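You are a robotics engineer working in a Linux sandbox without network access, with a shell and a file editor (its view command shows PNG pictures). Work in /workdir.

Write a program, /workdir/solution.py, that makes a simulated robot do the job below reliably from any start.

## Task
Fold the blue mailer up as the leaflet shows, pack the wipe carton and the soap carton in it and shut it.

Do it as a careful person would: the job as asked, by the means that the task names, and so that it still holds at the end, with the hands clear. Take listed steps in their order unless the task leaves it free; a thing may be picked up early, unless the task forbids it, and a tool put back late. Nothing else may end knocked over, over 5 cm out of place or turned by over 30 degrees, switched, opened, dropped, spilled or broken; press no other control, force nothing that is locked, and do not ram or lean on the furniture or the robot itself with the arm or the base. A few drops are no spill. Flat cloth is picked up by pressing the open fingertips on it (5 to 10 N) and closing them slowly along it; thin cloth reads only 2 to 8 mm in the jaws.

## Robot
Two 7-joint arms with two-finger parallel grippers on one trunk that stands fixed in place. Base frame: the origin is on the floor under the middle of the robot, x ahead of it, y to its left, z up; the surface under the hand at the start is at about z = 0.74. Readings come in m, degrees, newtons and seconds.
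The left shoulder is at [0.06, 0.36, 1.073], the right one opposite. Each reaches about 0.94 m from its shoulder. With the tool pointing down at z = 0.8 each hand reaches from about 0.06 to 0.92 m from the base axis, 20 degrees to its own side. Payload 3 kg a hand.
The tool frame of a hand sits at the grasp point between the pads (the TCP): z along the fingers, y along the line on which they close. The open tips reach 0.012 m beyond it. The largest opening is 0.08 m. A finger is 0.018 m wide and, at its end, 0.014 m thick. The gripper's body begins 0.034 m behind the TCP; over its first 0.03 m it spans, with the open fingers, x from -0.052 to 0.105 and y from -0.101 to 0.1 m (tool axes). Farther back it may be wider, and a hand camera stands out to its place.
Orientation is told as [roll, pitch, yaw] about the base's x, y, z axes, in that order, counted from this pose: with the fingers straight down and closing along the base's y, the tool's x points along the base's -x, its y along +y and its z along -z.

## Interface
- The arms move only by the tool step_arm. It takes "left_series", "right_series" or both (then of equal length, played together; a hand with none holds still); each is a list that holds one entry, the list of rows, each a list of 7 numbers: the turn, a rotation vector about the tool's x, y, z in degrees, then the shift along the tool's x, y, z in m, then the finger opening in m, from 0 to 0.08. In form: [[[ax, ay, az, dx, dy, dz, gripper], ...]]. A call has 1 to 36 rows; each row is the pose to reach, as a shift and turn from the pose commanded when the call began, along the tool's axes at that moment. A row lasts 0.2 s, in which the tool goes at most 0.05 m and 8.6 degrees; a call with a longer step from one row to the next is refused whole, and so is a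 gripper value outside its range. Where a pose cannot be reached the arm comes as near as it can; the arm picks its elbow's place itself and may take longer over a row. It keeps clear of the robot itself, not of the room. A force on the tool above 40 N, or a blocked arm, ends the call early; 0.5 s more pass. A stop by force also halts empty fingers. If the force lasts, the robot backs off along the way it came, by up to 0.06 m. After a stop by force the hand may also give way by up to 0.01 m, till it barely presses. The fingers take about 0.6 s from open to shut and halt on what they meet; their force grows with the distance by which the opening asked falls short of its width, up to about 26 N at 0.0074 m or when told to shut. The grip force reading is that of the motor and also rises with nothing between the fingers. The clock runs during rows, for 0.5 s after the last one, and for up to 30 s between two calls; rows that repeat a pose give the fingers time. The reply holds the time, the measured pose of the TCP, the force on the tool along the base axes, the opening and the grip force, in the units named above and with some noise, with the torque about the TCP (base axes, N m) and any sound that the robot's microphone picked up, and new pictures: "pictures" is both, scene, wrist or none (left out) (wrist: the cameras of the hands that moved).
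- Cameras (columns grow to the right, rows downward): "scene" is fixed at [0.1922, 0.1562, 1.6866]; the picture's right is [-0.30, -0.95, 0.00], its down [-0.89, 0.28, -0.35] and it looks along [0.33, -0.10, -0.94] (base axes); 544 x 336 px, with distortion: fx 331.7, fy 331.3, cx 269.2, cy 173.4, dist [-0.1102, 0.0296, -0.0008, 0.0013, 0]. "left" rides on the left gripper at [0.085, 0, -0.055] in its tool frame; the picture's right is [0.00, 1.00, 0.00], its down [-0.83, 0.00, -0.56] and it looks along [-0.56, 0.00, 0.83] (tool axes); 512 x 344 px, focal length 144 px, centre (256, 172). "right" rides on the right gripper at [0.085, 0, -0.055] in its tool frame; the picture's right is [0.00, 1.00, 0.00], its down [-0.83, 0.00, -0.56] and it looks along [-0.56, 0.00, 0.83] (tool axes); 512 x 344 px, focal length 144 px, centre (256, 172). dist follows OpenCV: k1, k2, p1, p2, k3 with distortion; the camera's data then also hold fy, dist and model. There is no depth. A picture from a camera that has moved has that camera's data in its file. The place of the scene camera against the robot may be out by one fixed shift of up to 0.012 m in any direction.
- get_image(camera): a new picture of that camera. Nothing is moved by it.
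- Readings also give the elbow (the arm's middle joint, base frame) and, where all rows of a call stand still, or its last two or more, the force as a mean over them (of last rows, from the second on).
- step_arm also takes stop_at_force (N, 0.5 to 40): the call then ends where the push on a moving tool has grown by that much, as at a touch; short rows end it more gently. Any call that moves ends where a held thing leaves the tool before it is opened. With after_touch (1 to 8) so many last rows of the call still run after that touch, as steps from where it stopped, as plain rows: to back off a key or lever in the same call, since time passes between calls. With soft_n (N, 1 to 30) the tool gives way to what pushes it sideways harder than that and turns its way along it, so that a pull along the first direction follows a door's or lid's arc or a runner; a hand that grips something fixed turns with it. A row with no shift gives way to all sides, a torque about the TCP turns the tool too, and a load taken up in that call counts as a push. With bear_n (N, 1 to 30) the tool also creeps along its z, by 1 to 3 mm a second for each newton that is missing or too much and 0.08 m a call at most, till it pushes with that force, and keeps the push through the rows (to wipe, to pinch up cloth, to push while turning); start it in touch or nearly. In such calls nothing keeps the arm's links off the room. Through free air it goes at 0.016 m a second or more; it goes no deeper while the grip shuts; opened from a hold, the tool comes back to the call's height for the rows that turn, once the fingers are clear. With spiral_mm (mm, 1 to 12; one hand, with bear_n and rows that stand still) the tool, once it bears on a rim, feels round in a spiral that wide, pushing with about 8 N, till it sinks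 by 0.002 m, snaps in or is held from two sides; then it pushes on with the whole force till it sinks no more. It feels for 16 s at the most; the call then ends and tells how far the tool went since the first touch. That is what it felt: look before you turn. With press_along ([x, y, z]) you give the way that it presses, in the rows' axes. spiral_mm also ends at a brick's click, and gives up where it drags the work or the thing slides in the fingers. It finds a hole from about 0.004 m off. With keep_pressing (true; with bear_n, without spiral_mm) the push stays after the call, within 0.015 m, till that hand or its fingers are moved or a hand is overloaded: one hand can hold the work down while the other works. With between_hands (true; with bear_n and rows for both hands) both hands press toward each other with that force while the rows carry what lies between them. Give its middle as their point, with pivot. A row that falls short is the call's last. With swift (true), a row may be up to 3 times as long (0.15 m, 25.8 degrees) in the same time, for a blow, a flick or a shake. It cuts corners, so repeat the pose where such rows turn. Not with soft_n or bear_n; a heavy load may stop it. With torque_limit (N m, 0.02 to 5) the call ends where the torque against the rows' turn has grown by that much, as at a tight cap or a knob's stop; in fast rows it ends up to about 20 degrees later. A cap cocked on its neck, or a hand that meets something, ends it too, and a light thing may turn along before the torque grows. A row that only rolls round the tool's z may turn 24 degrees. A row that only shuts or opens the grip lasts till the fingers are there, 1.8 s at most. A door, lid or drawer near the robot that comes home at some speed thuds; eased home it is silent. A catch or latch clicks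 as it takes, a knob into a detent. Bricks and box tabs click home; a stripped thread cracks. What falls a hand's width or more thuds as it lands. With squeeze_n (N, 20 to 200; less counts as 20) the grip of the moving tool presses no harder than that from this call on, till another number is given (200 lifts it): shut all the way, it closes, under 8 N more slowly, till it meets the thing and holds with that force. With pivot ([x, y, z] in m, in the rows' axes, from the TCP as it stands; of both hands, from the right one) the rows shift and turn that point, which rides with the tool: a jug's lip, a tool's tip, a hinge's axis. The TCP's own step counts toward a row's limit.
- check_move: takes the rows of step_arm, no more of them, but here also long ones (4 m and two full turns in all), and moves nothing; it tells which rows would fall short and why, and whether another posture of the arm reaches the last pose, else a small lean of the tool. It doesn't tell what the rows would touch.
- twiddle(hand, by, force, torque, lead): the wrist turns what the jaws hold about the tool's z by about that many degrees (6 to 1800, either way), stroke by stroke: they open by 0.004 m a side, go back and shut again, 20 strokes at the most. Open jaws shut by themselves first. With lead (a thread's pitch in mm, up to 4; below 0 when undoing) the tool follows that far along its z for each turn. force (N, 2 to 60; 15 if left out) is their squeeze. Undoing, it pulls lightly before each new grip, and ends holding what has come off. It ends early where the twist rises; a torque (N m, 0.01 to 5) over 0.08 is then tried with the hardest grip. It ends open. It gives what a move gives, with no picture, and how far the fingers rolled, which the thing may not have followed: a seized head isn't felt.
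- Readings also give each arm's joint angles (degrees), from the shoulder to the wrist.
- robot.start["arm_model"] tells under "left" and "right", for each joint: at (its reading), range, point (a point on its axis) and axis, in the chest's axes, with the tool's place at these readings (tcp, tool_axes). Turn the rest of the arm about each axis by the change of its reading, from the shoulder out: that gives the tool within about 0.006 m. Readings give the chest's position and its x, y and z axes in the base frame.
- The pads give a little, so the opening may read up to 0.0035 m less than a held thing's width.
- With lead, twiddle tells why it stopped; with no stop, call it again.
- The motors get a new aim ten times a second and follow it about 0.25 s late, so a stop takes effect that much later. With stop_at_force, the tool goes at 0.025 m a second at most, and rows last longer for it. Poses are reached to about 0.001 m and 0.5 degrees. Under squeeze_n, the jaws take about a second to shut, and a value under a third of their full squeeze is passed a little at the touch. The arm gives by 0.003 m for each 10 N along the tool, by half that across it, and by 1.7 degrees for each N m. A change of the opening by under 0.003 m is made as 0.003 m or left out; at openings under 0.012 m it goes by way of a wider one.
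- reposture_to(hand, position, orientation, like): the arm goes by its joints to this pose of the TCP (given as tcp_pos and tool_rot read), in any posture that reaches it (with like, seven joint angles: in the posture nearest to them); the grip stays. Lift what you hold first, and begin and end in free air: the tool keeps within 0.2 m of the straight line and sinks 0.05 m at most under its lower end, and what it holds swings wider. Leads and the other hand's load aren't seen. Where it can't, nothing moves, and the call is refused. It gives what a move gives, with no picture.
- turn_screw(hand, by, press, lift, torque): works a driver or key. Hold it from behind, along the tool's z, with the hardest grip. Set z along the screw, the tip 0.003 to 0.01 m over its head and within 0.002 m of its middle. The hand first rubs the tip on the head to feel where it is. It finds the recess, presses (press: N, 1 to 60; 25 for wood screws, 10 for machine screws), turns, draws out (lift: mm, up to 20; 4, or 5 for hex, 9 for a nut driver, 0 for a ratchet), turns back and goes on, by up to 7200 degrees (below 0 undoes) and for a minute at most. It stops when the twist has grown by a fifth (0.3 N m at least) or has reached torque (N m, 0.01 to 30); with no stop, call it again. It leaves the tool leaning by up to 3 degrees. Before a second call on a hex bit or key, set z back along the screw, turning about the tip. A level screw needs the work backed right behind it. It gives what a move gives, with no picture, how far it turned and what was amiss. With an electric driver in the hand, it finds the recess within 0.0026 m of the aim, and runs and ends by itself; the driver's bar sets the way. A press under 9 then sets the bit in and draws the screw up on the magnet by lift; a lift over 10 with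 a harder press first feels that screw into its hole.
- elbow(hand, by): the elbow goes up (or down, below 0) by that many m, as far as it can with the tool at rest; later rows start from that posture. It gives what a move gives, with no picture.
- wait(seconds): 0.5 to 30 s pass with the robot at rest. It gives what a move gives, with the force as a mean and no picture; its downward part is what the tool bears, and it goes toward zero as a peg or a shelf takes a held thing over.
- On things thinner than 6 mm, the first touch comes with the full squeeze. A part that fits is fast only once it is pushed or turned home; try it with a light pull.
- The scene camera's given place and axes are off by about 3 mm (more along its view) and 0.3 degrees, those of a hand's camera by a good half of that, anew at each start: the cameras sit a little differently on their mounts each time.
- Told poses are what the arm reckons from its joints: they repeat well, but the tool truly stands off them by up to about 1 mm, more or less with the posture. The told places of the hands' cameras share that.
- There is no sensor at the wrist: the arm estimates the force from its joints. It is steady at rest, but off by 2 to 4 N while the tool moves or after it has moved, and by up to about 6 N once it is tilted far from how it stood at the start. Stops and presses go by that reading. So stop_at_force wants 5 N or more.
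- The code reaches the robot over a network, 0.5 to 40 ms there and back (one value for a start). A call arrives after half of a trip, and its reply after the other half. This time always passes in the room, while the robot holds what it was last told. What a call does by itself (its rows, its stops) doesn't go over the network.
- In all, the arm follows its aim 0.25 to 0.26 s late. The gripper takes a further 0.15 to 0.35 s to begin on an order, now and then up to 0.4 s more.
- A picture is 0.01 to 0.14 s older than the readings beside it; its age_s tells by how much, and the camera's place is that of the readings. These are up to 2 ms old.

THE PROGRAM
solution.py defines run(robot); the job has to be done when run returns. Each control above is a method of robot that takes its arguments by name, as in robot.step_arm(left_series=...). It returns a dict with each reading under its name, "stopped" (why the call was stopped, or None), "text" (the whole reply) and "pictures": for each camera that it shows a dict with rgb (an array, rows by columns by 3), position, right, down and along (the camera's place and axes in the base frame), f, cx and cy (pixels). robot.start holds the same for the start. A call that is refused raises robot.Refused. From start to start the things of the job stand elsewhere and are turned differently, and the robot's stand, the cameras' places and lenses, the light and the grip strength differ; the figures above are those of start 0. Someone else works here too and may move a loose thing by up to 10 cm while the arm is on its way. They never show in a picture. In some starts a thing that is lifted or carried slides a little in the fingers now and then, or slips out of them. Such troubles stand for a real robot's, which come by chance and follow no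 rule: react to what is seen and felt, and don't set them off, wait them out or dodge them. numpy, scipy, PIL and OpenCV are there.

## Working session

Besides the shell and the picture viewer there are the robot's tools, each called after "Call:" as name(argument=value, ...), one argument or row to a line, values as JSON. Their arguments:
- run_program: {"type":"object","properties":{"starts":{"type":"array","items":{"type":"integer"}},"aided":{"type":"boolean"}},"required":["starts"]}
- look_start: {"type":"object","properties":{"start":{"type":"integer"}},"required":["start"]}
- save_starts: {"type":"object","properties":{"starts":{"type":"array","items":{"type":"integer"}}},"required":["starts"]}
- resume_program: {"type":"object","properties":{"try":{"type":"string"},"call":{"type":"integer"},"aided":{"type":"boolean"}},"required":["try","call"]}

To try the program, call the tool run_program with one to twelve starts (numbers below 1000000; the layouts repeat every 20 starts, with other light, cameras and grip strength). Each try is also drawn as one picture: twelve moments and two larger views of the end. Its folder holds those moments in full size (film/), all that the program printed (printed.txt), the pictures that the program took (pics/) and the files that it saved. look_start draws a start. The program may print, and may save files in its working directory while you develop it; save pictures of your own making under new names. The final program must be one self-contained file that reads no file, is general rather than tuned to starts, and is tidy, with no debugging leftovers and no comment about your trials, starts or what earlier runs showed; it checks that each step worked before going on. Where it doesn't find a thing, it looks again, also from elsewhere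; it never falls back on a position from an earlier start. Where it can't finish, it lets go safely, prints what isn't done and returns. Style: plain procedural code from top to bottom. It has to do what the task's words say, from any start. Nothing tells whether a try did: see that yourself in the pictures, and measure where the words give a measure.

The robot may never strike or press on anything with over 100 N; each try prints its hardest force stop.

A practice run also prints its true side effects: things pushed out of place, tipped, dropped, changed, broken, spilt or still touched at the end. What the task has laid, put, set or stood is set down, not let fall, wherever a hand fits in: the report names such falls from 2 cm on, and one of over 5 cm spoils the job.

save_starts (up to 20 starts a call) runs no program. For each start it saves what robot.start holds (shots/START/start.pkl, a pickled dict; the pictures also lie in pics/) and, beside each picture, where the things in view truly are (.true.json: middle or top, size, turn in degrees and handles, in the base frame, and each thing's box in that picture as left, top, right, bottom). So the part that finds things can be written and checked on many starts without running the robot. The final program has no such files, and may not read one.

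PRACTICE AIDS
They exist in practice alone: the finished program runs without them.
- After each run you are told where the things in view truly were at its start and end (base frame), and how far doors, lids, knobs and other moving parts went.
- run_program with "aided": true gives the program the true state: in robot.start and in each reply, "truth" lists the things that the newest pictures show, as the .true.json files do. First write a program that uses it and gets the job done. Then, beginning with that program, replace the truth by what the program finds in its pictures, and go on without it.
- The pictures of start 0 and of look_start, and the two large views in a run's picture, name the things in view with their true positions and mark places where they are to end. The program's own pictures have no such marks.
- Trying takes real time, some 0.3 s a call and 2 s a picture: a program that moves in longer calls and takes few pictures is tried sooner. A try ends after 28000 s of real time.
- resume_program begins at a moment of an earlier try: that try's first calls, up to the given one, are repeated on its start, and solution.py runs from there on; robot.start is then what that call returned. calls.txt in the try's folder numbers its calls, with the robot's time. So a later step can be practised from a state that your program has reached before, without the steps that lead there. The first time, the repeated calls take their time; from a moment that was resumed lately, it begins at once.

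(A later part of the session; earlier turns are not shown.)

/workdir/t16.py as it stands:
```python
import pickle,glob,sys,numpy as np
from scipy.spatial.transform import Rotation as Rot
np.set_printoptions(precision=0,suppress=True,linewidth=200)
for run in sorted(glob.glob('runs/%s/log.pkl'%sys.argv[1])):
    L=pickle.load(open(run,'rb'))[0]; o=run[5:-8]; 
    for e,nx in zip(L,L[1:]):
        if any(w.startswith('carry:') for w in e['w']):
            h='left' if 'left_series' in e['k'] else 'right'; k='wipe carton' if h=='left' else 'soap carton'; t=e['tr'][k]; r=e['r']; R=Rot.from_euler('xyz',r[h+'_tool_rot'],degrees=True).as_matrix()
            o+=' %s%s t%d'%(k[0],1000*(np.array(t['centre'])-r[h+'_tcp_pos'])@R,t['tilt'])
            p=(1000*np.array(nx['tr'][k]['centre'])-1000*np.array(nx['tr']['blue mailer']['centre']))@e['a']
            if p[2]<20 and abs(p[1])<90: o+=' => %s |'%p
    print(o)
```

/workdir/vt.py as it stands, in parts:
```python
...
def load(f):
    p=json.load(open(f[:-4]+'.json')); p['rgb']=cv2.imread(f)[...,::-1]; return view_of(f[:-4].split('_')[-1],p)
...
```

Call:
run_program(
  starts=[210,213,204,215,216,208],
  aided=true,
)

```text
start 210: the program ran to its end; ended at 719 s after 347 calls; force stops 0; side effects: none; picture: runs/057_start210/film.png
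truly, at the start (base frame, m): blue mailer middle [0.424, -0.037, 0.741], turned -87.0 degrees; wipe carton middle [0.615, 0.174, 0.749], turned -20.0 degrees; blue mailer inside top [0.428, -0.037, 0.743], turned -87.0 degrees; soap carton middle [0.552, -0.275, 0.749], turned 7.0 degrees; blue mailer left lid wing middle [0.609, 0.088, 0.741], turned to 0.0 degrees (shut 90.0, open 0.0); blue mailer left back ear middle [0.512, 0.096, 0.741], turned to 0.0 degrees (shut 90.0, open 0.0); yellow t-shirt middle [0.521, 0.399, 0.772], its own corners (two of the hem, then the upper outer ends) [[0.442, 0.395, 0.741], [0.514, 0.403, 0.741], [0.57, 0.301, 0.741], [0.466, 0.476, 0.741]], the middle of its top edge [0.605, 0.377, 0.745], 20% lying open; blue mailer right inner wall middle [0.435, -0.241, 0.741], turned to 0.0 degrees (shut 90.0, open 0.0); blue mailer right wall top middle [0.433, -0.206, 0.741], turned to 0.0 degrees (shut 90.0, open 0.0); blue mailer right back ear middle [0.525, -0.16, 0.741], turned to 0.0 degrees (shut 90.0, open 0.0); blue mailer left inner wall middle [0.414, 0.167, 0.741], turned to 0.0 degrees (shut 90.0, open 0.0); blue mailer right outer wall middle [0.431, -0.172, 0.741], turned to 0.0 degrees (shut 90.0, open 0.0); blue mailer left wall top middle [0.416, 0.133, 0.741], turned to 0.0 degrees (shut 90.0, open 0.0); blue mailer lid middle [0.614, -0.027, 0.741], turned to 0.0 degrees (shut 90.0, open 0.0); blue mailer left outer wall middle [0.417, 0.098, 0.741], turned to 0.0 degrees (shut 90.0, open 0.0); blue mailer tuck flap middle [0.704, -0.023, 0.741], turned to -0.0 degrees (shut 90.0, open 0.0)
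truly, at the end (base frame, m): blue mailer right wall top middle [0.429, -0.099, 0.805], turned to 89.4 degrees (shut 90.0, open 0.0); blue mailer left wall top middle [0.429, 0.102, 0.804], turned to 91.3 degrees (shut 90.0, open 0.0); blue mailer right outer wall middle [0.429, -0.102, 0.773], turned to 89.6 degrees (shut 90.0, open 0.0); blue mailer left outer wall middle [0.429, 0.105, 0.773], turned to 89.6 degrees (shut 90.0, open 0.0); blue mailer right inner wall middle [0.429, -0.095, 0.774], turned to 89.9 degrees (shut 90.0, open 0.0); blue mailer right lid wing middle [0.428, -0.09, 0.779], turned to 91.4 degrees (shut 90.0, open 0.0); blue mailer left inner wall middle [0.429, 0.098, 0.773], turned to 88.1 degrees (shut 90.0, open 0.0); blue mailer left lid wing middle [0.429, 0.093, 0.779], turned to 91.2 degrees (shut 90.0, open 0.0); yellow t-shirt middle [0.521, 0.399, 0.772], its own corners (two of the hem, then the upper outer ends) [[0.442, 0.395, 0.741], [0.514, 0.403, 0.741], [0.57, 0.301, 0.741], [0.466, 0.476, 0.741]], the middle of its top edge [0.605, 0.377, 0.745], 20% lying open; blue mailer lid middle [0.429, 0.001, 0.802], turned to 90.9 degrees (shut 90.0, open 0.0); blue mailer front wall middle [0.364, 0.001, 0.773], turned to 89.3 degrees (shut 90.0, open 0.0); folded yellow t-shirt middle [0.548, 0.66, 0.771], turned -89.0 degrees
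truly, parts that move: blue mailer left lid wing turns from 90 (shut) to 0 (open) degrees: 0 at the start, 0 to 156.9 on the way, 91.2 at the end; blue mailer left back ear turns from 90 (shut) to 0 (open) degrees: 0 at the start, -1.9 to 143.4 on the way, 89.6 at the end; blue mailer right inner wall turns from 90 (shut) to 0 (open) degrees: 0 at the start, 0 to 110.6 on the way, 89.9 at the end; blue mailer right wall top turns from 90 (shut) to 0 (open) degrees: 0 at the start, -0.4 to 97.6 on the way, 89.4 at the end; blue mailer right back ear turns from 90 (shut) to 0 (open) degrees: 0 at the start, -1.3 to 143.8 on the way, 89.6 at the end; blue mailer left inner wall turns from 90 (shut) to 0 (open) degrees: 0 at the start, 0 to 104.3 on the way, 88.1 at the end; blue mailer right outer wall turns from 90 (shut) to 0 (open) degrees: 0 at the start, 0 to 90.5 on the way, 89.6 at the end; blue mailer left wall top turns from 90 (shut) to 0 (open) degrees: 0 at the start, -0.3 to 98.1 on the way, 91.3 at the end
slid 0.5 slid 1.0 The mailer is folded, packed and shut.

start 213: the program ran to its end; ended at 758 s after 384 calls; force stops 0; side effects: none; picture: runs/057_start213/film.png
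truly, at the start (base frame, m): blue mailer middle [0.399, -0.024, 0.741], turned -105.0 degrees; wipe carton middle [0.624, 0.166, 0.749], turned 2.0 degrees; blue mailer inside top [0.403, -0.025, 0.743], turned -105.0 degrees; soap carton middle [0.621, -0.3, 0.749], turned -15.0 degrees; yellow t-shirt middle [0.521, 0.35, 0.772], its own corners (two of the hem, then the upper outer ends) [[0.442, 0.345, 0.741], [0.514, 0.354, 0.741], [0.57, 0.251, 0.741], [0.466, 0.426, 0.741]], the middle of its top edge [0.605, 0.327, 0.745], 20% lying open; blue mailer right lid wing middle [0.555, -0.184, 0.741], turned to 0.0 degrees (shut 90.0, open 0.0); blue mailer left inner wall middle [0.451, 0.173, 0.741], turned to 0.0 degrees (shut 90.0, open 0.0); blue mailer left wall top middle [0.442, 0.14, 0.741], turned to 0.0 degrees (shut 90.0, open 0.0); blue mailer left back ear middle [0.523, 0.076, 0.741], turned to 0.0 degrees (shut 90.0, open 0.0); blue mailer right back ear middle [0.458, -0.173, 0.741], turned to 0.0 degrees (shut 90.0, open 0.0); blue mailer left outer wall middle [0.433, 0.106, 0.741], turned to 0.0 degrees (shut 90.0, open 0.0); blue mailer left lid wing middle [0.613, 0.039, 0.741], turned to 0.0 degrees (shut 90.0, open 0.0); blue mailer right inner wall middle [0.348, -0.222, 0.741], turned to 0.0 degrees (shut 90.0, open 0.0); blue mailer right wall top middle [0.356, -0.189, 0.741], turned to 0.0 degrees (shut 90.0, open 0.0); blue mailer tuck flap middle [0.67, -0.095, 0.741], turned to -0.0 degrees (shut 90.0, open 0.0); blue mailer left front ear middle [0.341, 0.124, 0.741], turned to -0.0 degrees (shut 90.0, open 0.0)
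truly, at the end (base frame, m): blue mailer right wall top middle [0.426, -0.101, 0.805], turned to 88.6 degrees (shut 90.0, open 0.0); blue mailer left wall top middle [0.423, 0.1, 0.804], turned to 91.2 degrees (shut 90.0, open 0.0); yellow t-shirt middle [0.521, 0.35, 0.771], its own corners (two of the hem, then the upper outer ends) [[0.442, 0.345, 0.741], [0.514, 0.354, 0.741], [0.57, 0.251, 0.741], [0.466, 0.426, 0.741]], the middle of its top edge [0.605, 0.327, 0.745], 20% lying open; blue mailer right outer wall middle [0.426, -0.104, 0.773], turned to 89.6 degrees (shut 90.0, open 0.0); blue mailer left outer wall middle [0.423, 0.103, 0.773], turned to 89.6 degrees (shut 90.0, open 0.0); blue mailer right lid wing middle [0.425, -0.093, 0.78], turned to 89.0 degrees (shut 90.0, open 0.0); blue mailer left lid wing middle [0.423, 0.092, 0.78], turned to 89.6 degrees (shut 90.0, open 0.0); blue mailer left inner wall middle [0.423, 0.096, 0.773], turned to 88.1 degrees (shut 90.0, open 0.0); blue mailer lid middle [0.425, -0.001, 0.803], turned to 90.2 degrees (shut 90.0, open 0.0); blue mailer front wall middle [0.36, -0.002, 0.773], turned to 89.3 degrees (shut 90.0, open 0.0); blue mailer back wall middle [0.488, 0.0, 0.773], turned to 91.1 degrees (shut 90.0, open 0.0); folded yellow t-shirt middle [0.548, 0.611, 0.771], turned -89.0 degrees; folded yellow t-shirt middle [0.558, 0.615, 0.75], turned -91.0 degrees; mailer leaflet middle [0.837, -0.073, 0.873], turned -89.0 degrees
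truly, parts that move: blue mailer right lid wing turns from 90 (shut) to 0 (open) degrees: 0 at the start, 0 to 153.1 on the way, 89 at the end; blue mailer left inner wall turns from 90 (shut) to 0 (open) degrees: 0 at the start, 0 to 105.3 on the way, 88.1 at the end; blue mailer left wall top turns from 90 (shut) to 0 (open) degrees: 0 at the start, -0.3 to 98.1 on the way, 91.2 at the end; blue mailer left back ear turns from 90 (shut) to 0 (open) degrees: 0 at the start, -2.9 to 143.4 on the way, 89.6 at the end; blue mailer right back ear turns from 90 (shut) to 0 (open) degrees: 0 at the start, -1.2 to 143.1 on the way, 89.6 at the end; blue mailer left outer wall turns from 90 (shut) to 0 (open) degrees: 0 at the start, 0 to 90.3 on the way, 89.6 at the end; blue mailer left lid wing turns from 90 (shut) to 0 (open) degrees: 0 at the start, 0 to 154.3 on the way, 89.6 at the end; blue mailer right inner wall turns from 90 (shut) to 0 (open) degrees: 0 at the start, 0 to 109.4 on the way, 90.7 at the end
slid 0.0 slid 1.5 The mailer is folded, packed and shut.

start 204: the program ran to its end; ended at 712 s after 347 calls; force stops 0; side effects: none; picture: runs/057_start204/film.png
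truly, at the start (base frame, m): blue mailer middle [0.432, -0.017, 0.741], turned -80.0 degrees; wipe carton middle [0.589, 0.221, 0.749], turned -157.0 degrees; blue mailer inside top [0.436, -0.016, 0.743], turned -80.0 degrees; soap carton middle [0.623, -0.259, 0.749], turned -78.0 degrees; blue mailer left back ear middle [0.502, 0.126, 0.741], turned to 0.0 degrees (shut 90.0, open 0.0); blue mailer left inner wall middle [0.396, 0.184, 0.741], turned to 0.0 degrees (shut 90.0, open 0.0); blue mailer left wall top middle [0.402, 0.15, 0.741], turned to 0.0 degrees (shut 90.0, open 0.0); blue mailer left outer wall middle [0.409, 0.116, 0.741], turned to 0.0 degrees (shut 90.0, open 0.0); blue mailer left lid wing middle [0.6, 0.13, 0.741], turned to 0.0 degrees (shut 90.0, open 0.0); yellow t-shirt middle [0.571, 0.4, 0.772], its own corners (two of the hem, then the upper outer ends) [[0.492, 0.395, 0.741], [0.564, 0.404, 0.741], [0.62, 0.301, 0.741], [0.516, 0.476, 0.741]], the middle of its top edge [0.655, 0.377, 0.745], 20% lying open; blue mailer right inner wall middle [0.468, -0.218, 0.741], turned to 0.0 degrees (shut 90.0, open 0.0); blue mailer right wall top middle [0.462, -0.184, 0.741], turned to 0.0 degrees (shut 90.0, open 0.0); blue mailer left front ear middle [0.317, 0.093, 0.741], turned to -0.0 degrees (shut 90.0, open 0.0); blue mailer back wall middle [0.526, 0.0, 0.741], turned to -0.0 degrees (shut 90.0, open 0.0); blue mailer right back ear middle [0.548, -0.127, 0.741], turned to 0.0 degrees (shut 90.0, open 0.0); blue mailer right outer wall middle [0.456, -0.15, 0.741], turned to 0.0 degrees (shut 90.0, open 0.0)
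truly, at the end (base frame, m): blue mailer middle [0.435, -0.021, 0.741], turned -89.0 degrees; blue mailer left wall top middle [0.433, 0.079, 0.804], turned to 91.4 degrees (shut 90.0, open 0.0); blue mailer right wall top middle [0.436, -0.121, 0.805], turned to 88.5 degrees (shut 90.0, open 0.0); blue mailer left outer wall middle [0.433, 0.083, 0.773], turned to 89.6 degrees (shut 90.0, open 0.0); blue mailer right outer wall middle [0.436, -0.124, 0.773], turned to 89.6 degrees (shut 90.0, open 0.0); blue mailer left inner wall middle [0.433, 0.076, 0.773], turned to 88.0 degrees (shut 90.0, open 0.0); blue mailer right inner wall middle [0.436, -0.117, 0.774], turned to 90.9 degrees (shut 90.0, open 0.0); yellow t-shirt middle [0.571, 0.4, 0.772], its own corners (two of the hem, then the upper outer ends) [[0.492, 0.395, 0.741], [0.564, 0.404, 0.741], [0.62, 0.301, 0.741], [0.516, 0.476, 0.741]], the middle of its top edge [0.655, 0.377, 0.745], 20% lying open; blue mailer lid middle [0.435, -0.021, 0.802], turned to 90.8 degrees (shut 90.0, open 0.0); blue mailer back wall middle [0.498, -0.02, 0.773], turned to 91.1 degrees (shut 90.0, open 0.0); blue mailer tuck flap middle [0.374, -0.022, 0.772], turned to 90.2 degrees (shut 90.0, open 0.0); blue mailer front wall middle [0.37, -0.022, 0.773], turned to 89.3 degrees (shut 90.0, open 0.0)
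truly, parts that move: blue mailer left back ear turns from 90 (shut) to 0 (open) degrees: 0 at the start, -1.9 to 143.2 on the way, 89.6 at the end; blue mailer left inner wall turns from 90 (shut) to 0 (open) degrees: 0 at the start, 0 to 105.8 on the way, 88 at the end; blue mailer left wall top turns from 90 (shut) to 0 (open) degrees: 0 at the start, -0.3 to 98.1 on the way, 91.4 at the end; blue mailer left outer wall turns from 90 (shut) to 0 (open) degrees: 0 at the start, 0 to 90.4 on the way, 89.6 at the end; blue mailer left lid wing turns from 90 (shut) to 0 (open) degrees: 0 at the start, 0 to 156.9 on the way, 91.4 at the end; blue mailer right inner wall turns from 90 (shut) to 0 (open) degrees: 0 at the start, 0 to 112.1 on the way, 90.9 at the end; blue mailer right wall top turns from 90 (shut) to 0 (open) degrees: 0 at the start, -0.4 to 97.7 on the way, 88.5 at the end; blue mailer left front ear turns from 90 (shut) to 0 (open) degrees: -0 at the start, -15.7 to 143 on the way, 89.6 at the end
slid -1.0 slid 0.5 The mailer is folded, packed and shut.

start 215: the program ran to its end; ended at 691 s after 343 calls; force stops 0; side effects: none; picture: runs/057_start215/film.png
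truly, at the start (base frame, m): blue mailer middle [0.521, 0.033, 0.741], turned -94.0 degrees; wipe carton middle [0.698, 0.233, 0.749], turned -3.0 degrees; blue mailer inside top [0.525, 0.033, 0.743], turned -94.0 degrees; soap carton middle [0.724, -0.224, 0.749], turned 115.0 degrees; yellow t-shirt middle [0.621, 0.449, 0.772], its own corners (two of the hem, then the upper outer ends) [[0.542, 0.445, 0.741], [0.614, 0.453, 0.741], [0.67, 0.351, 0.741], [0.566, 0.526, 0.741]], the middle of its top edge [0.705, 0.427, 0.745], 20% lying open; blue mailer left inner wall middle [0.533, 0.237, 0.741], turned to 0.0 degrees (shut 90.0, open 0.0); blue mailer left wall top middle [0.531, 0.202, 0.741], turned to 0.0 degrees (shut 90.0, open 0.0); blue mailer left outer wall middle [0.529, 0.168, 0.741], turned to 0.0 degrees (shut 90.0, open 0.0); blue mailer left back ear middle [0.623, 0.155, 0.741], turned to 0.0 degrees (shut 90.0, open 0.0); blue mailer right inner wall middle [0.508, -0.171, 0.741], turned to 0.0 degrees (shut 90.0, open 0.0); blue mailer right wall top middle [0.51, -0.137, 0.741], turned to 0.0 degrees (shut 90.0, open 0.0); blue mailer right back ear middle [0.607, -0.101, 0.741], turned to 0.0 degrees (shut 90.0, open 0.0); blue mailer left front ear middle [0.435, 0.167, 0.741], turned to -0.0 degrees (shut 90.0, open 0.0); blue mailer right outer wall middle [0.512, -0.102, 0.741], turned to 0.0 degrees (shut 90.0, open 0.0); blue mailer left lid wing middle [0.718, 0.136, 0.741], turned to 0.0 degrees (shut 90.0, open 0.0); blue mailer right lid wing middle [0.704, -0.094, 0.741], turned to 0.0 degrees (shut 90.0, open 0.0)
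truly, at the end (base frame, m): blue mailer left wall top middle [0.429, 0.128, 0.805], turned to 89.4 degrees (shut 90.0, open 0.0); blue mailer right wall top middle [0.429, -0.072, 0.805], turned to 87.1 degrees (shut 90.0, open 0.0); blue mailer left outer wall middle [0.429, 0.132, 0.773], turned to 89.6 degrees (shut 90.0, open 0.0); blue mailer right outer wall middle [0.429, -0.075, 0.773], turned to 89.6 degrees (shut 90.0, open 0.0); blue mailer left lid wing middle [0.429, 0.12, 0.779], turned to 89.6 degrees (shut 90.0, open 0.0); blue mailer left inner wall middle [0.429, 0.125, 0.774], turned to 90.0 degrees (shut 90.0, open 0.0); blue mailer right inner wall middle [0.429, -0.068, 0.774], turned to 92.2 degrees (shut 90.0, open 0.0); blue mailer lid middle [0.429, 0.028, 0.802], turned to 90.8 degrees (shut 90.0, open 0.0); blue mailer front wall middle [0.365, 0.028, 0.773], turned to 89.2 degrees (shut 90.0, open 0.0); blue mailer back wall middle [0.492, 0.028, 0.773], turned to 91.2 degrees (shut 90.0, open 0.0); yellow t-shirt middle [0.621, 0.449, 0.772], its own corners (two of the hem, then the upper outer ends) [[0.542, 0.445, 0.741], [0.614, 0.453, 0.741], [0.67, 0.351, 0.741], [0.566, 0.526, 0.741]], the middle of its top edge [0.705, 0.427, 0.745], 20% lying open
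truly, parts that move: blue mailer left inner wall turns from 90 (shut) to 0 (open) degrees: 0 at the start, 0 to 110.1 on the way, 90 at the end; blue mailer left wall top turns from 90 (shut) to 0 (open) degrees: 0 at the start, -0.5 to 98.1 on the way, 89.4 at the end; blue mailer left outer wall turns from 90 (shut) to 0 (open) degrees: 0 at the start, 0 to 90.2 on the way, 89.6 at the end; blue mailer left back ear turns from 90 (shut) to 0 (open) degrees: 0 at the start, -3 to 142.9 on the way, 89.6 at the end; blue mailer right inner wall turns from 90 (shut) to 0 (open) degrees: 0 at the start, 0 to 112.3 on the way, 92.2 at the end; blue mailer right wall top turns from 90 (shut) to 0 (open) degrees: 0 at the start, -0.6 to 90.2 on the way, 87.1 at the end; blue mailer right back ear turns from 90 (shut) to 0 (open) degrees: 0 at the start, -1.2 to 143.3 on the way, 89.6 at the end; blue mailer left front ear turns from 90 (shut) to 0 (open) degrees: -0 at the start, -11.8 to 143.5 on the way, 89.6 at the end
slid -0.5 slid -0.5 The mailer is folded, packed and shut.

start 216: the program ran to its end; ended at 846 s after 434 calls; force stops 1, the hardest at 40 N; side effects: none; picture: runs/057_start216/film.png
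truly, at the start (base frame, m): blue mailer middle [0.418, -0.028, 0.741], turned -97.0 degrees; wipe carton middle [0.588, 0.191, 0.749], turned 104.0 degrees; blue mailer inside top [0.422, -0.028, 0.743], turned -97.0 degrees; soap carton middle [0.556, -0.284, 0.749], turned -175.0 degrees; blue mailer left inner wall middle [0.443, 0.175, 0.741], turned to 0.0 degrees (shut 90.0, open 0.0); blue mailer left wall top middle [0.439, 0.141, 0.741], turned to 0.0 degrees (shut 90.0, open 0.0); blue mailer right lid wing middle [0.593, -0.166, 0.741], turned to 0.0 degrees (shut 90.0, open 0.0); blue mailer right back ear middle [0.495, -0.167, 0.741], turned to 0.0 degrees (shut 90.0, open 0.0); blue mailer left outer wall middle [0.434, 0.106, 0.741], turned to 0.0 degrees (shut 90.0, open 0.0); yellow t-shirt middle [0.521, 0.399, 0.772], its own corners (two of the hem, then the upper outer ends) [[0.442, 0.395, 0.741], [0.514, 0.403, 0.741], [0.57, 0.301, 0.741], [0.466, 0.476, 0.741]], the middle of its top edge [0.605, 0.377, 0.745], 20% lying open; blue mailer left back ear middle [0.527, 0.088, 0.741], turned to 0.0 degrees (shut 90.0, open 0.0); blue mailer right inner wall middle [0.392, -0.231, 0.741], turned to 0.0 degrees (shut 90.0, open 0.0); blue mailer right wall top middle [0.397, -0.197, 0.741], turned to 0.0 degrees (shut 90.0, open 0.0); blue mailer left front ear middle [0.34, 0.111, 0.741], turned to -0.0 degrees (shut 90.0, open 0.0); blue mailer right outer wall middle [0.401, -0.162, 0.741], turned to 0.0 degrees (shut 90.0, open 0.0); blue mailer left lid wing middle [0.621, 0.063, 0.741], turned to 0.0 degrees (shut 90.0, open 0.0)
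truly, at the end (base frame, m): blue mailer right wall top middle [0.426, -0.101, 0.805], turned to 88.2 degrees (shut 90.0, open 0.0); blue mailer left wall top middle [0.426, 0.099, 0.804], turned to 91.9 degrees (shut 90.0, open 0.0); blue mailer right outer wall middle [0.426, -0.105, 0.773], turned to 89.6 degrees (shut 90.0, open 0.0); blue mailer left outer wall middle [0.425, 0.103, 0.773], turned to 89.6 degrees (shut 90.0, open 0.0); blue mailer right inner wall middle [0.426, -0.097, 0.774], turned to 91.2 degrees (shut 90.0, open 0.0); blue mailer left inner wall middle [0.426, 0.095, 0.773], turned to 87.4 degrees (shut 90.0, open 0.0); yellow t-shirt middle [0.521, 0.399, 0.772], its own corners (two of the hem, then the upper outer ends) [[0.442, 0.395, 0.741], [0.514, 0.403, 0.741], [0.57, 0.301, 0.741], [0.466, 0.476, 0.741]], the middle of its top edge [0.605, 0.377, 0.745], 20% lying open; blue mailer lid middle [0.426, -0.001, 0.802], turned to 90.9 degrees (shut 90.0, open 0.0); blue mailer front wall middle [0.362, -0.001, 0.773], turned to 89.3 degrees (shut 90.0, open 0.0); blue mailer back wall middle [0.489, -0.001, 0.773], turned to 91.2 degrees (shut 90.0, open 0.0)
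truly, parts that move: blue mailer left inner wall turns from 90 (shut) to 0 (open) degrees: 0 at the start, 0 to 104.8 on the way, 87.4 at the end; blue mailer left wall top turns from 90 (shut) to 0 (open) degrees: 0 at the start, -0.3 to 98 on the way, 91.9 at the end; blue mailer right lid wing turns from 90 (shut) to 0 (open) degrees: 0 at the start, 0 to 155.1 on the way, 90.2 at the end; blue mailer right back ear turns from 90 (shut) to 0 (open) degrees: 0 at the start, -1.2 to 143.2 on the way, 89.6 at the end; blue mailer left outer wall turns from 90 (shut) to 0 (open) degrees: 0 at the start, 0 to 90.4 on the way, 89.6 at the end; blue mailer left back ear turns from 90 (shut) to 0 (open) degrees: 0 at the start, -3.1 to 142.3 on the way, 89.6 at the end; blue mailer right inner wall turns from 90 (shut) to 0 (open) degrees: 0 at the start, 0 to 111.9 on the way, 91.2 at the end; blue mailer right wall top turns from 90 (shut) to 0 (open) degrees: 0 at the start, -0.4 to 95.7 on the way, 88.2 at the end
 !75 stopped in row 17 (right hand): F at 40 N 
Trying to pack the wipe carton: the wipe carton is no longer where it was
slid -2.0 slid 1.5 The mailer is folded, packed and shut.

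start 208: the program ran to its end; ended at 696 s after 332 calls; force stops 0; side effects: none; picture: runs/057_start208/film.png
truly, at the start (base frame, m): blue mailer middle [0.384, -0.018, 0.741], turned -110.0 degrees; wipe carton middle [0.623, 0.216, 0.749], turned 16.0 degrees; blue mailer inside top [0.387, -0.019, 0.743], turned -110.0 degrees; soap carton middle [0.57, -0.274, 0.749], turned 134.0 degrees; blue mailer right back ear middle [0.428, -0.171, 0.741], turned to 0.0 degrees (shut 90.0, open 0.0); blue mailer right lid wing middle [0.523, -0.192, 0.741], turned to 0.0 degrees (shut 90.0, open 0.0); blue mailer right inner wall middle [0.314, -0.21, 0.741], turned to 0.0 degrees (shut 90.0, open 0.0); blue mailer right wall top middle [0.325, -0.177, 0.741], turned to 0.0 degrees (shut 90.0, open 0.0); blue mailer right outer wall middle [0.337, -0.145, 0.741], turned to 0.0 degrees (shut 90.0, open 0.0); blue mailer back wall middle [0.473, -0.05, 0.741], turned to 0.0 degrees (shut 90.0, open 0.0); blue mailer lid middle [0.562, -0.083, 0.741], turned to 0.0 degrees (shut 90.0, open 0.0); blue mailer left lid wing middle [0.602, 0.026, 0.741], turned to 0.0 degrees (shut 90.0, open 0.0); blue mailer left back ear middle [0.516, 0.071, 0.741], turned to 0.0 degrees (shut 90.0, open 0.0); blue mailer tuck flap middle [0.646, -0.113, 0.742], turned to -0.0 degrees (shut 90.0, open 0.0); blue mailer right front ear middle [0.251, -0.106, 0.741], turned to -0.0 degrees (shut 90.0, open 0.0); blue mailer left inner wall middle [0.453, 0.174, 0.741], turned to 0.0 degrees (shut 90.0, open 0.0)
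truly, at the end (base frame, m): blue mailer left wall top middle [0.434, 0.101, 0.805], turned to 89.2 degrees (shut 90.0, open 0.0); blue mailer right wall top middle [0.438, -0.1, 0.805], turned to 89.3 degrees (shut 90.0, open 0.0); blue mailer left outer wall middle [0.434, 0.104, 0.773], turned to 89.6 degrees (shut 90.0, open 0.0); blue mailer right outer wall middle [0.438, -0.103, 0.773], turned to 89.6 degrees (shut 90.0, open 0.0); blue mailer left inner wall middle [0.435, 0.097, 0.774], turned to 90.1 degrees (shut 90.0, open 0.0); blue mailer right inner wall middle [0.438, -0.096, 0.774], turned to 90.1 degrees (shut 90.0, open 0.0); yellow t-shirt middle [0.521, 0.4, 0.772], its own corners (two of the hem, then the upper outer ends) [[0.442, 0.395, 0.741], [0.514, 0.404, 0.741], [0.57, 0.301, 0.741], [0.466, 0.476, 0.741]], the middle of its top edge [0.605, 0.377, 0.745], 20% lying open; blue mailer lid middle [0.437, 0.0, 0.802], turned to 90.8 degrees (shut 90.0, open 0.0); blue mailer front wall middle [0.372, -0.001, 0.773], turned to 89.3 degrees (shut 90.0, open 0.0); folded yellow t-shirt middle [0.548, 0.661, 0.771], turned -89.0 degrees
truly, parts that move: blue mailer right back ear turns from 90 (shut) to 0 (open) degrees: 0 at the start, -1.2 to 143.2 on the way, 89.6 at the end; blue mailer right lid wing turns from 90 (shut) to 0 (open) degrees: 0 at the start, 0 to 154.9 on the way, 89.8 at the end; blue mailer right inner wall turns from 90 (shut) to 0 (open) degrees: 0 at the start, 0 to 110.5 on the way, 90.1 at the end; blue mailer right wall top turns from 90 (shut) to 0 (open) degrees: 0 at the start, -0.3 to 96.7 on the way, 89.3 at the end; blue mailer right outer wall turns from 90 (shut) to 0 (open) degrees: 0 at the start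, 0 to 90.3 on the way, 89.6 at the end; blue mailer back wall turns from 90 (shut) to 0 (open) degrees: 0 at the start, 0 to 136.5 on the way, 91.2 at the end; blue mailer lid turns from 90 (shut) to 0 (open) degrees: 0 at the start, -3.8 to 90.8 on the way, 90.8 at the end; blue mailer left lid wing turns from 90 (shut) to 0 (open) degrees: 0 at the start, -0.1 to 156.3 on the way, 91 at the end
slid -1.5 slid 1.5 The mailer is folded, packed and shut.
```

```bash
cd /workdir; cat > health.py <<'E'
import pickle,glob,sys,numpy as np,collections
for run in sorted(glob.glob('runs/%s/log.pkl'%sys.argv[1])):
    L,ST=pickle.load(open(run,'rb')); ks=sorted(ST); notes=open(run[:-7]+'notes.txt').read().splitlines() if glob.glob(run[:-7]+'notes.txt') else []
    looks=collections.Counter(); cur=-1
    for l in notes:
        if l[0]!=' ': cur=int(l.split()[0])
        else: looks[cur]+=1
    step=lambda n:max([k for k in ks if ST[k]['call']<n],default=-1)
    lock=collections.Counter(step(e['n']) for e in L if any(w.startswith('lock_side') for w in e['w']))
    F=collections.defaultdict(float)
    for e in L:
        for h in('left','right'): F[step(e['n'])]=max(F[step(e['n'])],np.linalg.norm(e['r'][h+'_ft_force']))
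    print(run[5:-8],'looks',{k:v for k,v in looks.items() if v>1},'lock',[(v-1)//4 for v in lock.values()],'qmin',min([l.split()[-2] for l in notes if l[0]==' '],default=''),'F',*[round(F[k]) for k in ks])
E
python3 health.py '05[67]*'; python3 t16.py '057*' | sed 's/ t[03]//g'; grep -A3 -E '^(2|9|10) ' runs/057_start216/notes.txt | cut -c1-120; python3 lg.py 057_start216 66 82 bw l rlw box soap | cut -c1-200
```

```text
056_start200 looks {} lock [2, 1] qmin  F 16 21 27 3 22 17 19 23 24 3 3 5 24 21 23 11
056_start201 looks {} lock [1, 2] qmin  F 22 21 20 2 25 17 18 23 30 3 5 3 22 21 22 9
056_start209 looks {} lock [1, 1] qmin  F 19 24 21 3 27 20 18 22 24 4 4 4 20 19 22 7
056_start212 looks {} lock [1, 1] qmin  F 18 18 18 3 23 18 17 26 27 2 3 3 24 23 19 8
057_start204 looks {9: 2} lock [1, 1] qmin q0.91 F 24 24 24 4 23 18 16 28 28 3 4 2 24 28 21 7
057_start208 looks {} lock [1, 1] qmin q0.93 F 21 23 23 3 21 17 19 24 25 3 3 1 22 23 25 9
057_start210 looks {} lock [1, 1] qmin q0.86 F 22 22 19 2 23 17 15 25 24 3 4 4 21 21 22 7
057_start213 looks {2: 2, 9: 2} lock [1, 1] qmin q0.88 F 24 21 23 4 25 17 17 27 28 4 4 3 24 22 20 9
057_start215 looks {10: 2} lock [1, 1] qmin q0.76 F 19 20 20 3 24 15 17 26 26 3 3 1 21 23 20 7
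057_start216 looks {2: 2, 9: 4, 10: 2} lock [1, 1] qmin q0.75 F 23 24 22 2 21 20 16 26 28 3 3 2 22 22 20 8
057_start204 w[ 8. -0. -9.] w[ 9.  0. -9.] w[  8.  -1. -10.] => [ 4. 33. 11.] | s[ 6. -1. -9.] s[ 8.  0. -9.] s[ 8. -0. -9.] => [ 12. -32.  11.] |
057_start208 w[ 7.  0. -9.] w[ 7.  0. -9.] w[ 7. -0. -9.] => [ 3. 33. 11.] | s[10.  0. -9.] s[ 10.   0. -10.] s[ 9. -0. -9.] => [ 13. -35.  11.] |
057_start210 w[ 7.  0. -9.] w[ 8.  1. -9.] w[ 8.  1. -8.] => [ 4. 32. 11.] | s[10.  0. -9.] s[10.  0. -9.] s[10.  0. -9.] => [ 12. -34.  11.] |
057_start213 w[ 8. -0. -9.] w[ 8. -0. -9.] w[ 8. -1. -9.] => [ 5. 33. 11.] | s[ 9.  0. -9.] s[ 9.  0. -9.] s[ 9.  1. -9.] => [  9. -33.  11.] |
057_start215 w[ 8.  1. -9.] w[ 8. -0. -8.] w[ 8. -0. -9.] => [ 3. 33. 11.] | s[ 9. -0. -9.] s[ 9. -0. -9.] s[  8.  -0. -10.] => [ 11. -34.  11.] |
057_start216 w[ 6. -0. -9.] w[ 6.  0. -9.] w[ 5.  0. -9.] => [ 4. 34. 11.] | s[10.  1. -9.] s[10.  1. -9.] s[10.  1. -9.] => [ 11. -34.  11.] |
2 raise back wall @54 t110
   83 [419 -28  -7] e [-0.4  0.5 -0.5] bw -1/0 l 1/-0 tf -1/-0 q0.91 c2
   109 [417 -28  -6] e [-0.   0.   0.2] bw 42/43 l 1/1 tf 1/-0 q0.93 c2
3 centre mailer @109 t224
--
9 pack wipe carton @252 t532
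   264 [437 -40  -1] e [ 1.   1.  -0.3] q0.92 c2
   283 [437 -40  -1] e [ 0.7  0.7 -0. ] q0.93 c2
   295 [ 436 -106   -1] e [ 0.5 -0.1 -0.2] q0.91 c2
--
10 pack soap carton @315 t600
   330 [444 -31  -2] e [ 0.4  0.1 -0.2] q0.91 c1
   353 [444 -31  -2] e [ 0.4  0.4 -0. ] q0.90 c2
11 centre packed mailer @353 t654
66 aise_flap:586 L253,127,4 e-0.1,0.1,0.5 F-0,-1,-0 w0.0 bw=-0.0 l=0.0 rlw=0.0 box 1,-0,1 -0 t0 soap 168,-238,9 -168 t0 
67 el_height:530 L253,127,1 e0.2,-0.1,2.6 F-2,-0,3 w0.0 bw=-0.0 l=0.0 rlw=0.0 box 1,-0,1 -0 t0 soap 168,-238,9 -168 t0 
68 aise_flap:588 L247,125,1 e-0.1,-0.3,0.0 F1,-1,-1 w0.0 bw=-0.0 l=0.0 rlw=0.0 box 1,-0,0 -0 t0 soap 168,-238,8 -168 t0 
69 aise_flap:591 L246,124,1 e-0.3,-0.2,0.4 F2,-1,-2 w0.0 bw=0.0 l=0.0 rlw=0.0 box 1,-0,0 -0 t0 soap 168,-238,8 -168 t0 
70 aise_flap:591 L245,124,2 e0.8,0.3,0.7 F4,-1,-2 w0.0 bw=0.1 l=0.0 rlw=0.0 box 1,-0,0 -0 t0 soap 168,-238,8 -168 t0 
71 aise_flap:591 L245,124,2 e2.1,0.9,0.9 F6,0,-1 w0.0 bw=0.2 l=0.0 rlw=0.0 box 1,-0,0 -0 t0 soap 168,-238,8 -168 t0 
72 aise_flap:598 L245,125,2 e2.0,1.1,1.3 F8,1,-1 w0.0 bw=0.1 l=0.0 rlw=0.0 box 1,-0,0 -0 t0 soap 168,-238,8 -168 t0 
73 aise_flap:599 L245,125,5 e1.5,1.3,0.8 F6,3,-1 w0.0 bw=0.4 l=0.0 rlw=0.0 box 0,-0,0 -0 t0 soap 168,-238,8 -168 t0 
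74 aise_flap:600 L245,124,4 e1.8,0.1,0.8 F6,-1,-1 w0.0 bw=0.2 l=0.1 rlw=0.0 box 0,-0,0 -0 t0 soap 168,-238,8 -168 t0 
75 aise_flap:603 L233,119,80 e83.3,3.1,-66.0 F0,-2,0 w0.0 bw=0.4 l=-0.3 rlw=0.0 box 0,-0,0 1 t0 soap 168,-238,8 -168 t0 
76 aise_flap:603 L96,111,161 e-0.7,-1.2,0.4 F-2,0,0 w0.0 R-26,-0,3 e0.5,1.6,8.1 F-5,-1,21 w75.7 bw=0.4 l=-0.3 rlw=0.0 box 1,-1,0 1 t0 soap 168,-238,8 -168 t0 
77 aise_flap:603 L64,111,160 e-0.2,-1.3,0.2 F-1,-1,0 w0.0 R-26,-0,3 e0.5,1.6,8.1 F-6,-0,21 w75.7 bw=0.4 l=-0.3 rlw=0.0 box 1,-1,0 1 t0 soap 168,-238,8 -168 t0 
78 back_wall:718 L203,113,118 e-0.5,-1.7,0.0 F-1,-1,1 w0.0 bw=0.4 l=-0.4 rlw=0.0 box 1,-1,0 1 t0 soap 168,-238,8 -168 t0 
79 let_go:556 L201,146,190 e0.4,-1.4,-0.6 F-1,-0,0 w0.0 R-26,-1,110 e0.5,-1.0,-0.4 F0,-0,-1 w75.7 bw=0.5 l=-0.4 rlw=0.0 box 1,-1,1 1 t0 soap 168,-238,8 -168 t0 
80 park:197 L-19,249,160 e0.6,-1.1,0.3 F-1,-0,-0 w79.6 R12,-247,160 e0.1,-0.4,-0.4 F0,1,-0 w79.6 bw=0.5 l=-0.4 rlw=0.1 box 1,-1,1 1 t0 soap 168,-238,8 -168 t0 
```

```bash
cd /workdir && python3 lg.py 057_start216 92 103 bw l llw | cut -c1-120; python3 - <<'E'
import pickle,numpy as np,glob
L=pickle.load(open('/workdir/runs/057_start216/log.pkl','rb'))[0]
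for e in L:
    if e['n'] in(74,75,76,77,100,101,102): r=e['r']; print(e['n'],r['t'],np.round(r['left_joint angles']).astype(int),np.round(r['right_joint angles']).astype(int),np.round(1000*np.array(r['right_tcp_pos'])),r['right_ft_force'])
print('lift / take-over angles')
for run in sorted(glob.glob('runs/05[4-7]*/log.pkl')):
    L=pickle.load(open(run,'rb'))[0]; src=open(run[:-7]+'solution.py').read().splitlines(); ln=[i+1 for i,l in enumerate(src) if 'force + [0, 0, 1.5]' in l][0]; o=run[5:-8]
    for p,e,nx in zip(L,L[1:],L[2:]):
        if 'raise_flap:%d'%ln in e['w']:
            h='left' if 'left_series' in e['k'] else 'right'; w=e['w'][-1]
            f=(lambda t:t['fw']*63) if 'front' in w else (lambda t:t['bw']*177+t['l']*114+t[h[0]+'lw']*25) if 'back' in w else (lambda t:t[h[0]+'ow']*132+t[h[0]+'wt']*69+t[h[0]+'iw']*62)
            o+=' | %s%s %.1f %.1f %.1f'%(w.split('_')[1][0],h[0].upper(),*[np.radians(f(x['tr'])) for x in (p,e,nx)])
    print(o)
E
```

```text
92 aise_flap:586 L252,126,2 e-0.5,-1.6,-0.8 F-0,-1,0 w0.0 bw=0.5 l=-0.4 llw=0.9 
93 el_height:530 L253,126,1 e-0.3,-1.4,2.3 F-3,0,8 w0.0 bw=0.5 l=-0.4 llw=0.9 
94 aise_flap:588 L247,124,1 e0.2,-0.9,-0.3 F1,0,3 w0.0 bw=0.5 l=-0.4 llw=0.9 
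95 aise_flap:591 L246,124,1 e-0.1,-1.0,-0.2 F2,-0,2 w0.0 bw=0.5 l=-0.4 llw=0.9 
96 aise_flap:591 L245,123,1 e0.6,-0.6,-0.3 F6,0,2 w0.0 bw=0.5 l=-0.4 llw=0.8 
97 aise_flap:591 L245,123,1 e1.6,-0.2,-0.3 F8,1,2 w0.0 bw=0.5 l=-0.4 llw=0.8 
98 aise_flap:591 L244,124,1 e2.3,0.9,-0.2 F10,2,2 w0.0 bw=0.5 l=-0.4 llw=0.8 
99 aise_flap:598 L245,125,1 e2.4,0.9,0.4 F9,3,4 w0.0 bw=0.5 l=-0.4 llw=0.8 
100 aise_flap:599 L245,125,3 e1.7,1.3,-0.3 F8,4,-0 w0.0 bw=1.3 l=-0.6 llw=5.9 
101 aise_flap:600 L245,124,3 e1.7,0.0,-0.7 F10,1,0 w0.0 bw=1.6 l=-0.6 llw=3.0 
102 aise_flap:603 L150,110,147 e0.1,-1.3,-0.3 F2,-3,2 w0.0 bw=57.1 l=12.6 llw=3.4 
103 aise_flap:603 L64,111,160 e0.1,-1.2,-0.2 F0,1,2 w0.0 bw=89.4 l=9.1 llw=5.6 
74 144.7 [ 10  55  22  84 -34  54  56] [ 30  28  10 139 -32  13  78] [391. -24. 756.] [-3.7, 0.8, 20.9]
75 148.5 [-12  48  41 100 -31  42  12] [ 30  28  11 139 -32  13  77] [390. -24. 756.] [-2.8, 1.6, 5.7]
76 156.2 [-54  52  74 135 -37  24 -44] [ 30  28  11 139 -32  13  77] [391. -25. 756.] [-5.3, 0.1, 20.7]
77 157.9 [-57  48  76 142 -39  19 -42] [ 30  28  11 139 -32  13  77] [391. -25. 756.] [-5.5, 0.5, 20.6]
100 198.3 [  8  56  25  84 -38  56  68] [ 30  28  10 140 -32  13  77] [392. -26. 755.] [-3.3, 0.0, 20.0]
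101 199.3 [  7  57  26  84 -39  56  58] [ 30  28  10 140 -32  13  77] [392. -26. 755.] [-4.6, -0.6, 21.6]
102 207.0 [-48  62  72 123 -42  33 -44] [ 31  28  10 140 -32  13  77] [392. -26. 755.] [-2.3, -0.4, 20.8]
lift / take-over angles
054_start100
054_start121 | fR 0.4 6.5 6.4 | bR 0.9 5.0 3.7 | sR -0.1 6.2 8.5 | sL 1.3 6.9 9.3
054_start146 | fL 0.2 6.6 6.5 | bR 0.0 3.9 3.2 | sR -0.1 6.8 8.3 | sL 1.0 7.5 10.1
054_start163 | fR 0.0 6.8 6.7 | bR 0.4 5.0 3.1 | sR -0.1 6.4 8.3 | sL 0.6 7.6 9.7
056_start200 | fL 0.4 6.3 6.4 | bR 0.0 5.3 5.7 | sR -0.0 6.4 8.4 | sL 0.6 7.1 9.4
056_start201 | fL -0.0 5.9 6.2 | bR 0.0 4.7 3.3 | sR -0.0 6.2 8.3 | sL 0.7 7.1 9.4
056_start209 | fR -0.0 6.0 6.4 | bR 0.0 4.9 5.5 | sR -0.0 6.0 7.7 | sL 0.4 7.0 8.5
056_start212 | fL 0.9 6.3 6.3 | bL 0.7 4.2 2.4 | sR -0.1 5.9 7.8 | sL 0.9 7.8 9.2
057_start204 | fL -0.0 5.5 6.0 | bL 0.0 3.7 3.1 | sR -0.1 6.2 8.1 | sL -0.0 6.2 8.0
057_start208 | fL 0.7 6.7 6.9 | bL 1.0 3.9 4.1 | sR -0.0 6.4 8.3 | sL 1.7 7.6 10.1
057_start210 | fL -0.0 6.0 6.3 | bR 0.0 4.1 2.7 | sR 0.4 6.4 9.2 | sL 0.8 7.4 8.7
057_start213 | fL 0.3 6.5 6.3 | bR 0.9 5.4 2.3 | bR 3.0 8.2 8.8 | sR -0.0 6.7 8.3 | sL 0.1 7.4 8.5
057_start215 | fR 0.1 5.8 5.7 | bR 1.0 4.5 3.9 | sR -0.2 5.9 7.6 | sL 0.4 7.4 9.3
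057_start216 | fL -0.0 6.2 6.5 | bL 0.4 4.2 1.4 | bL 1.1 5.4 5.1 | sR -0.0 6.4 8.7 | sL 0.9 7.4 9.0
```

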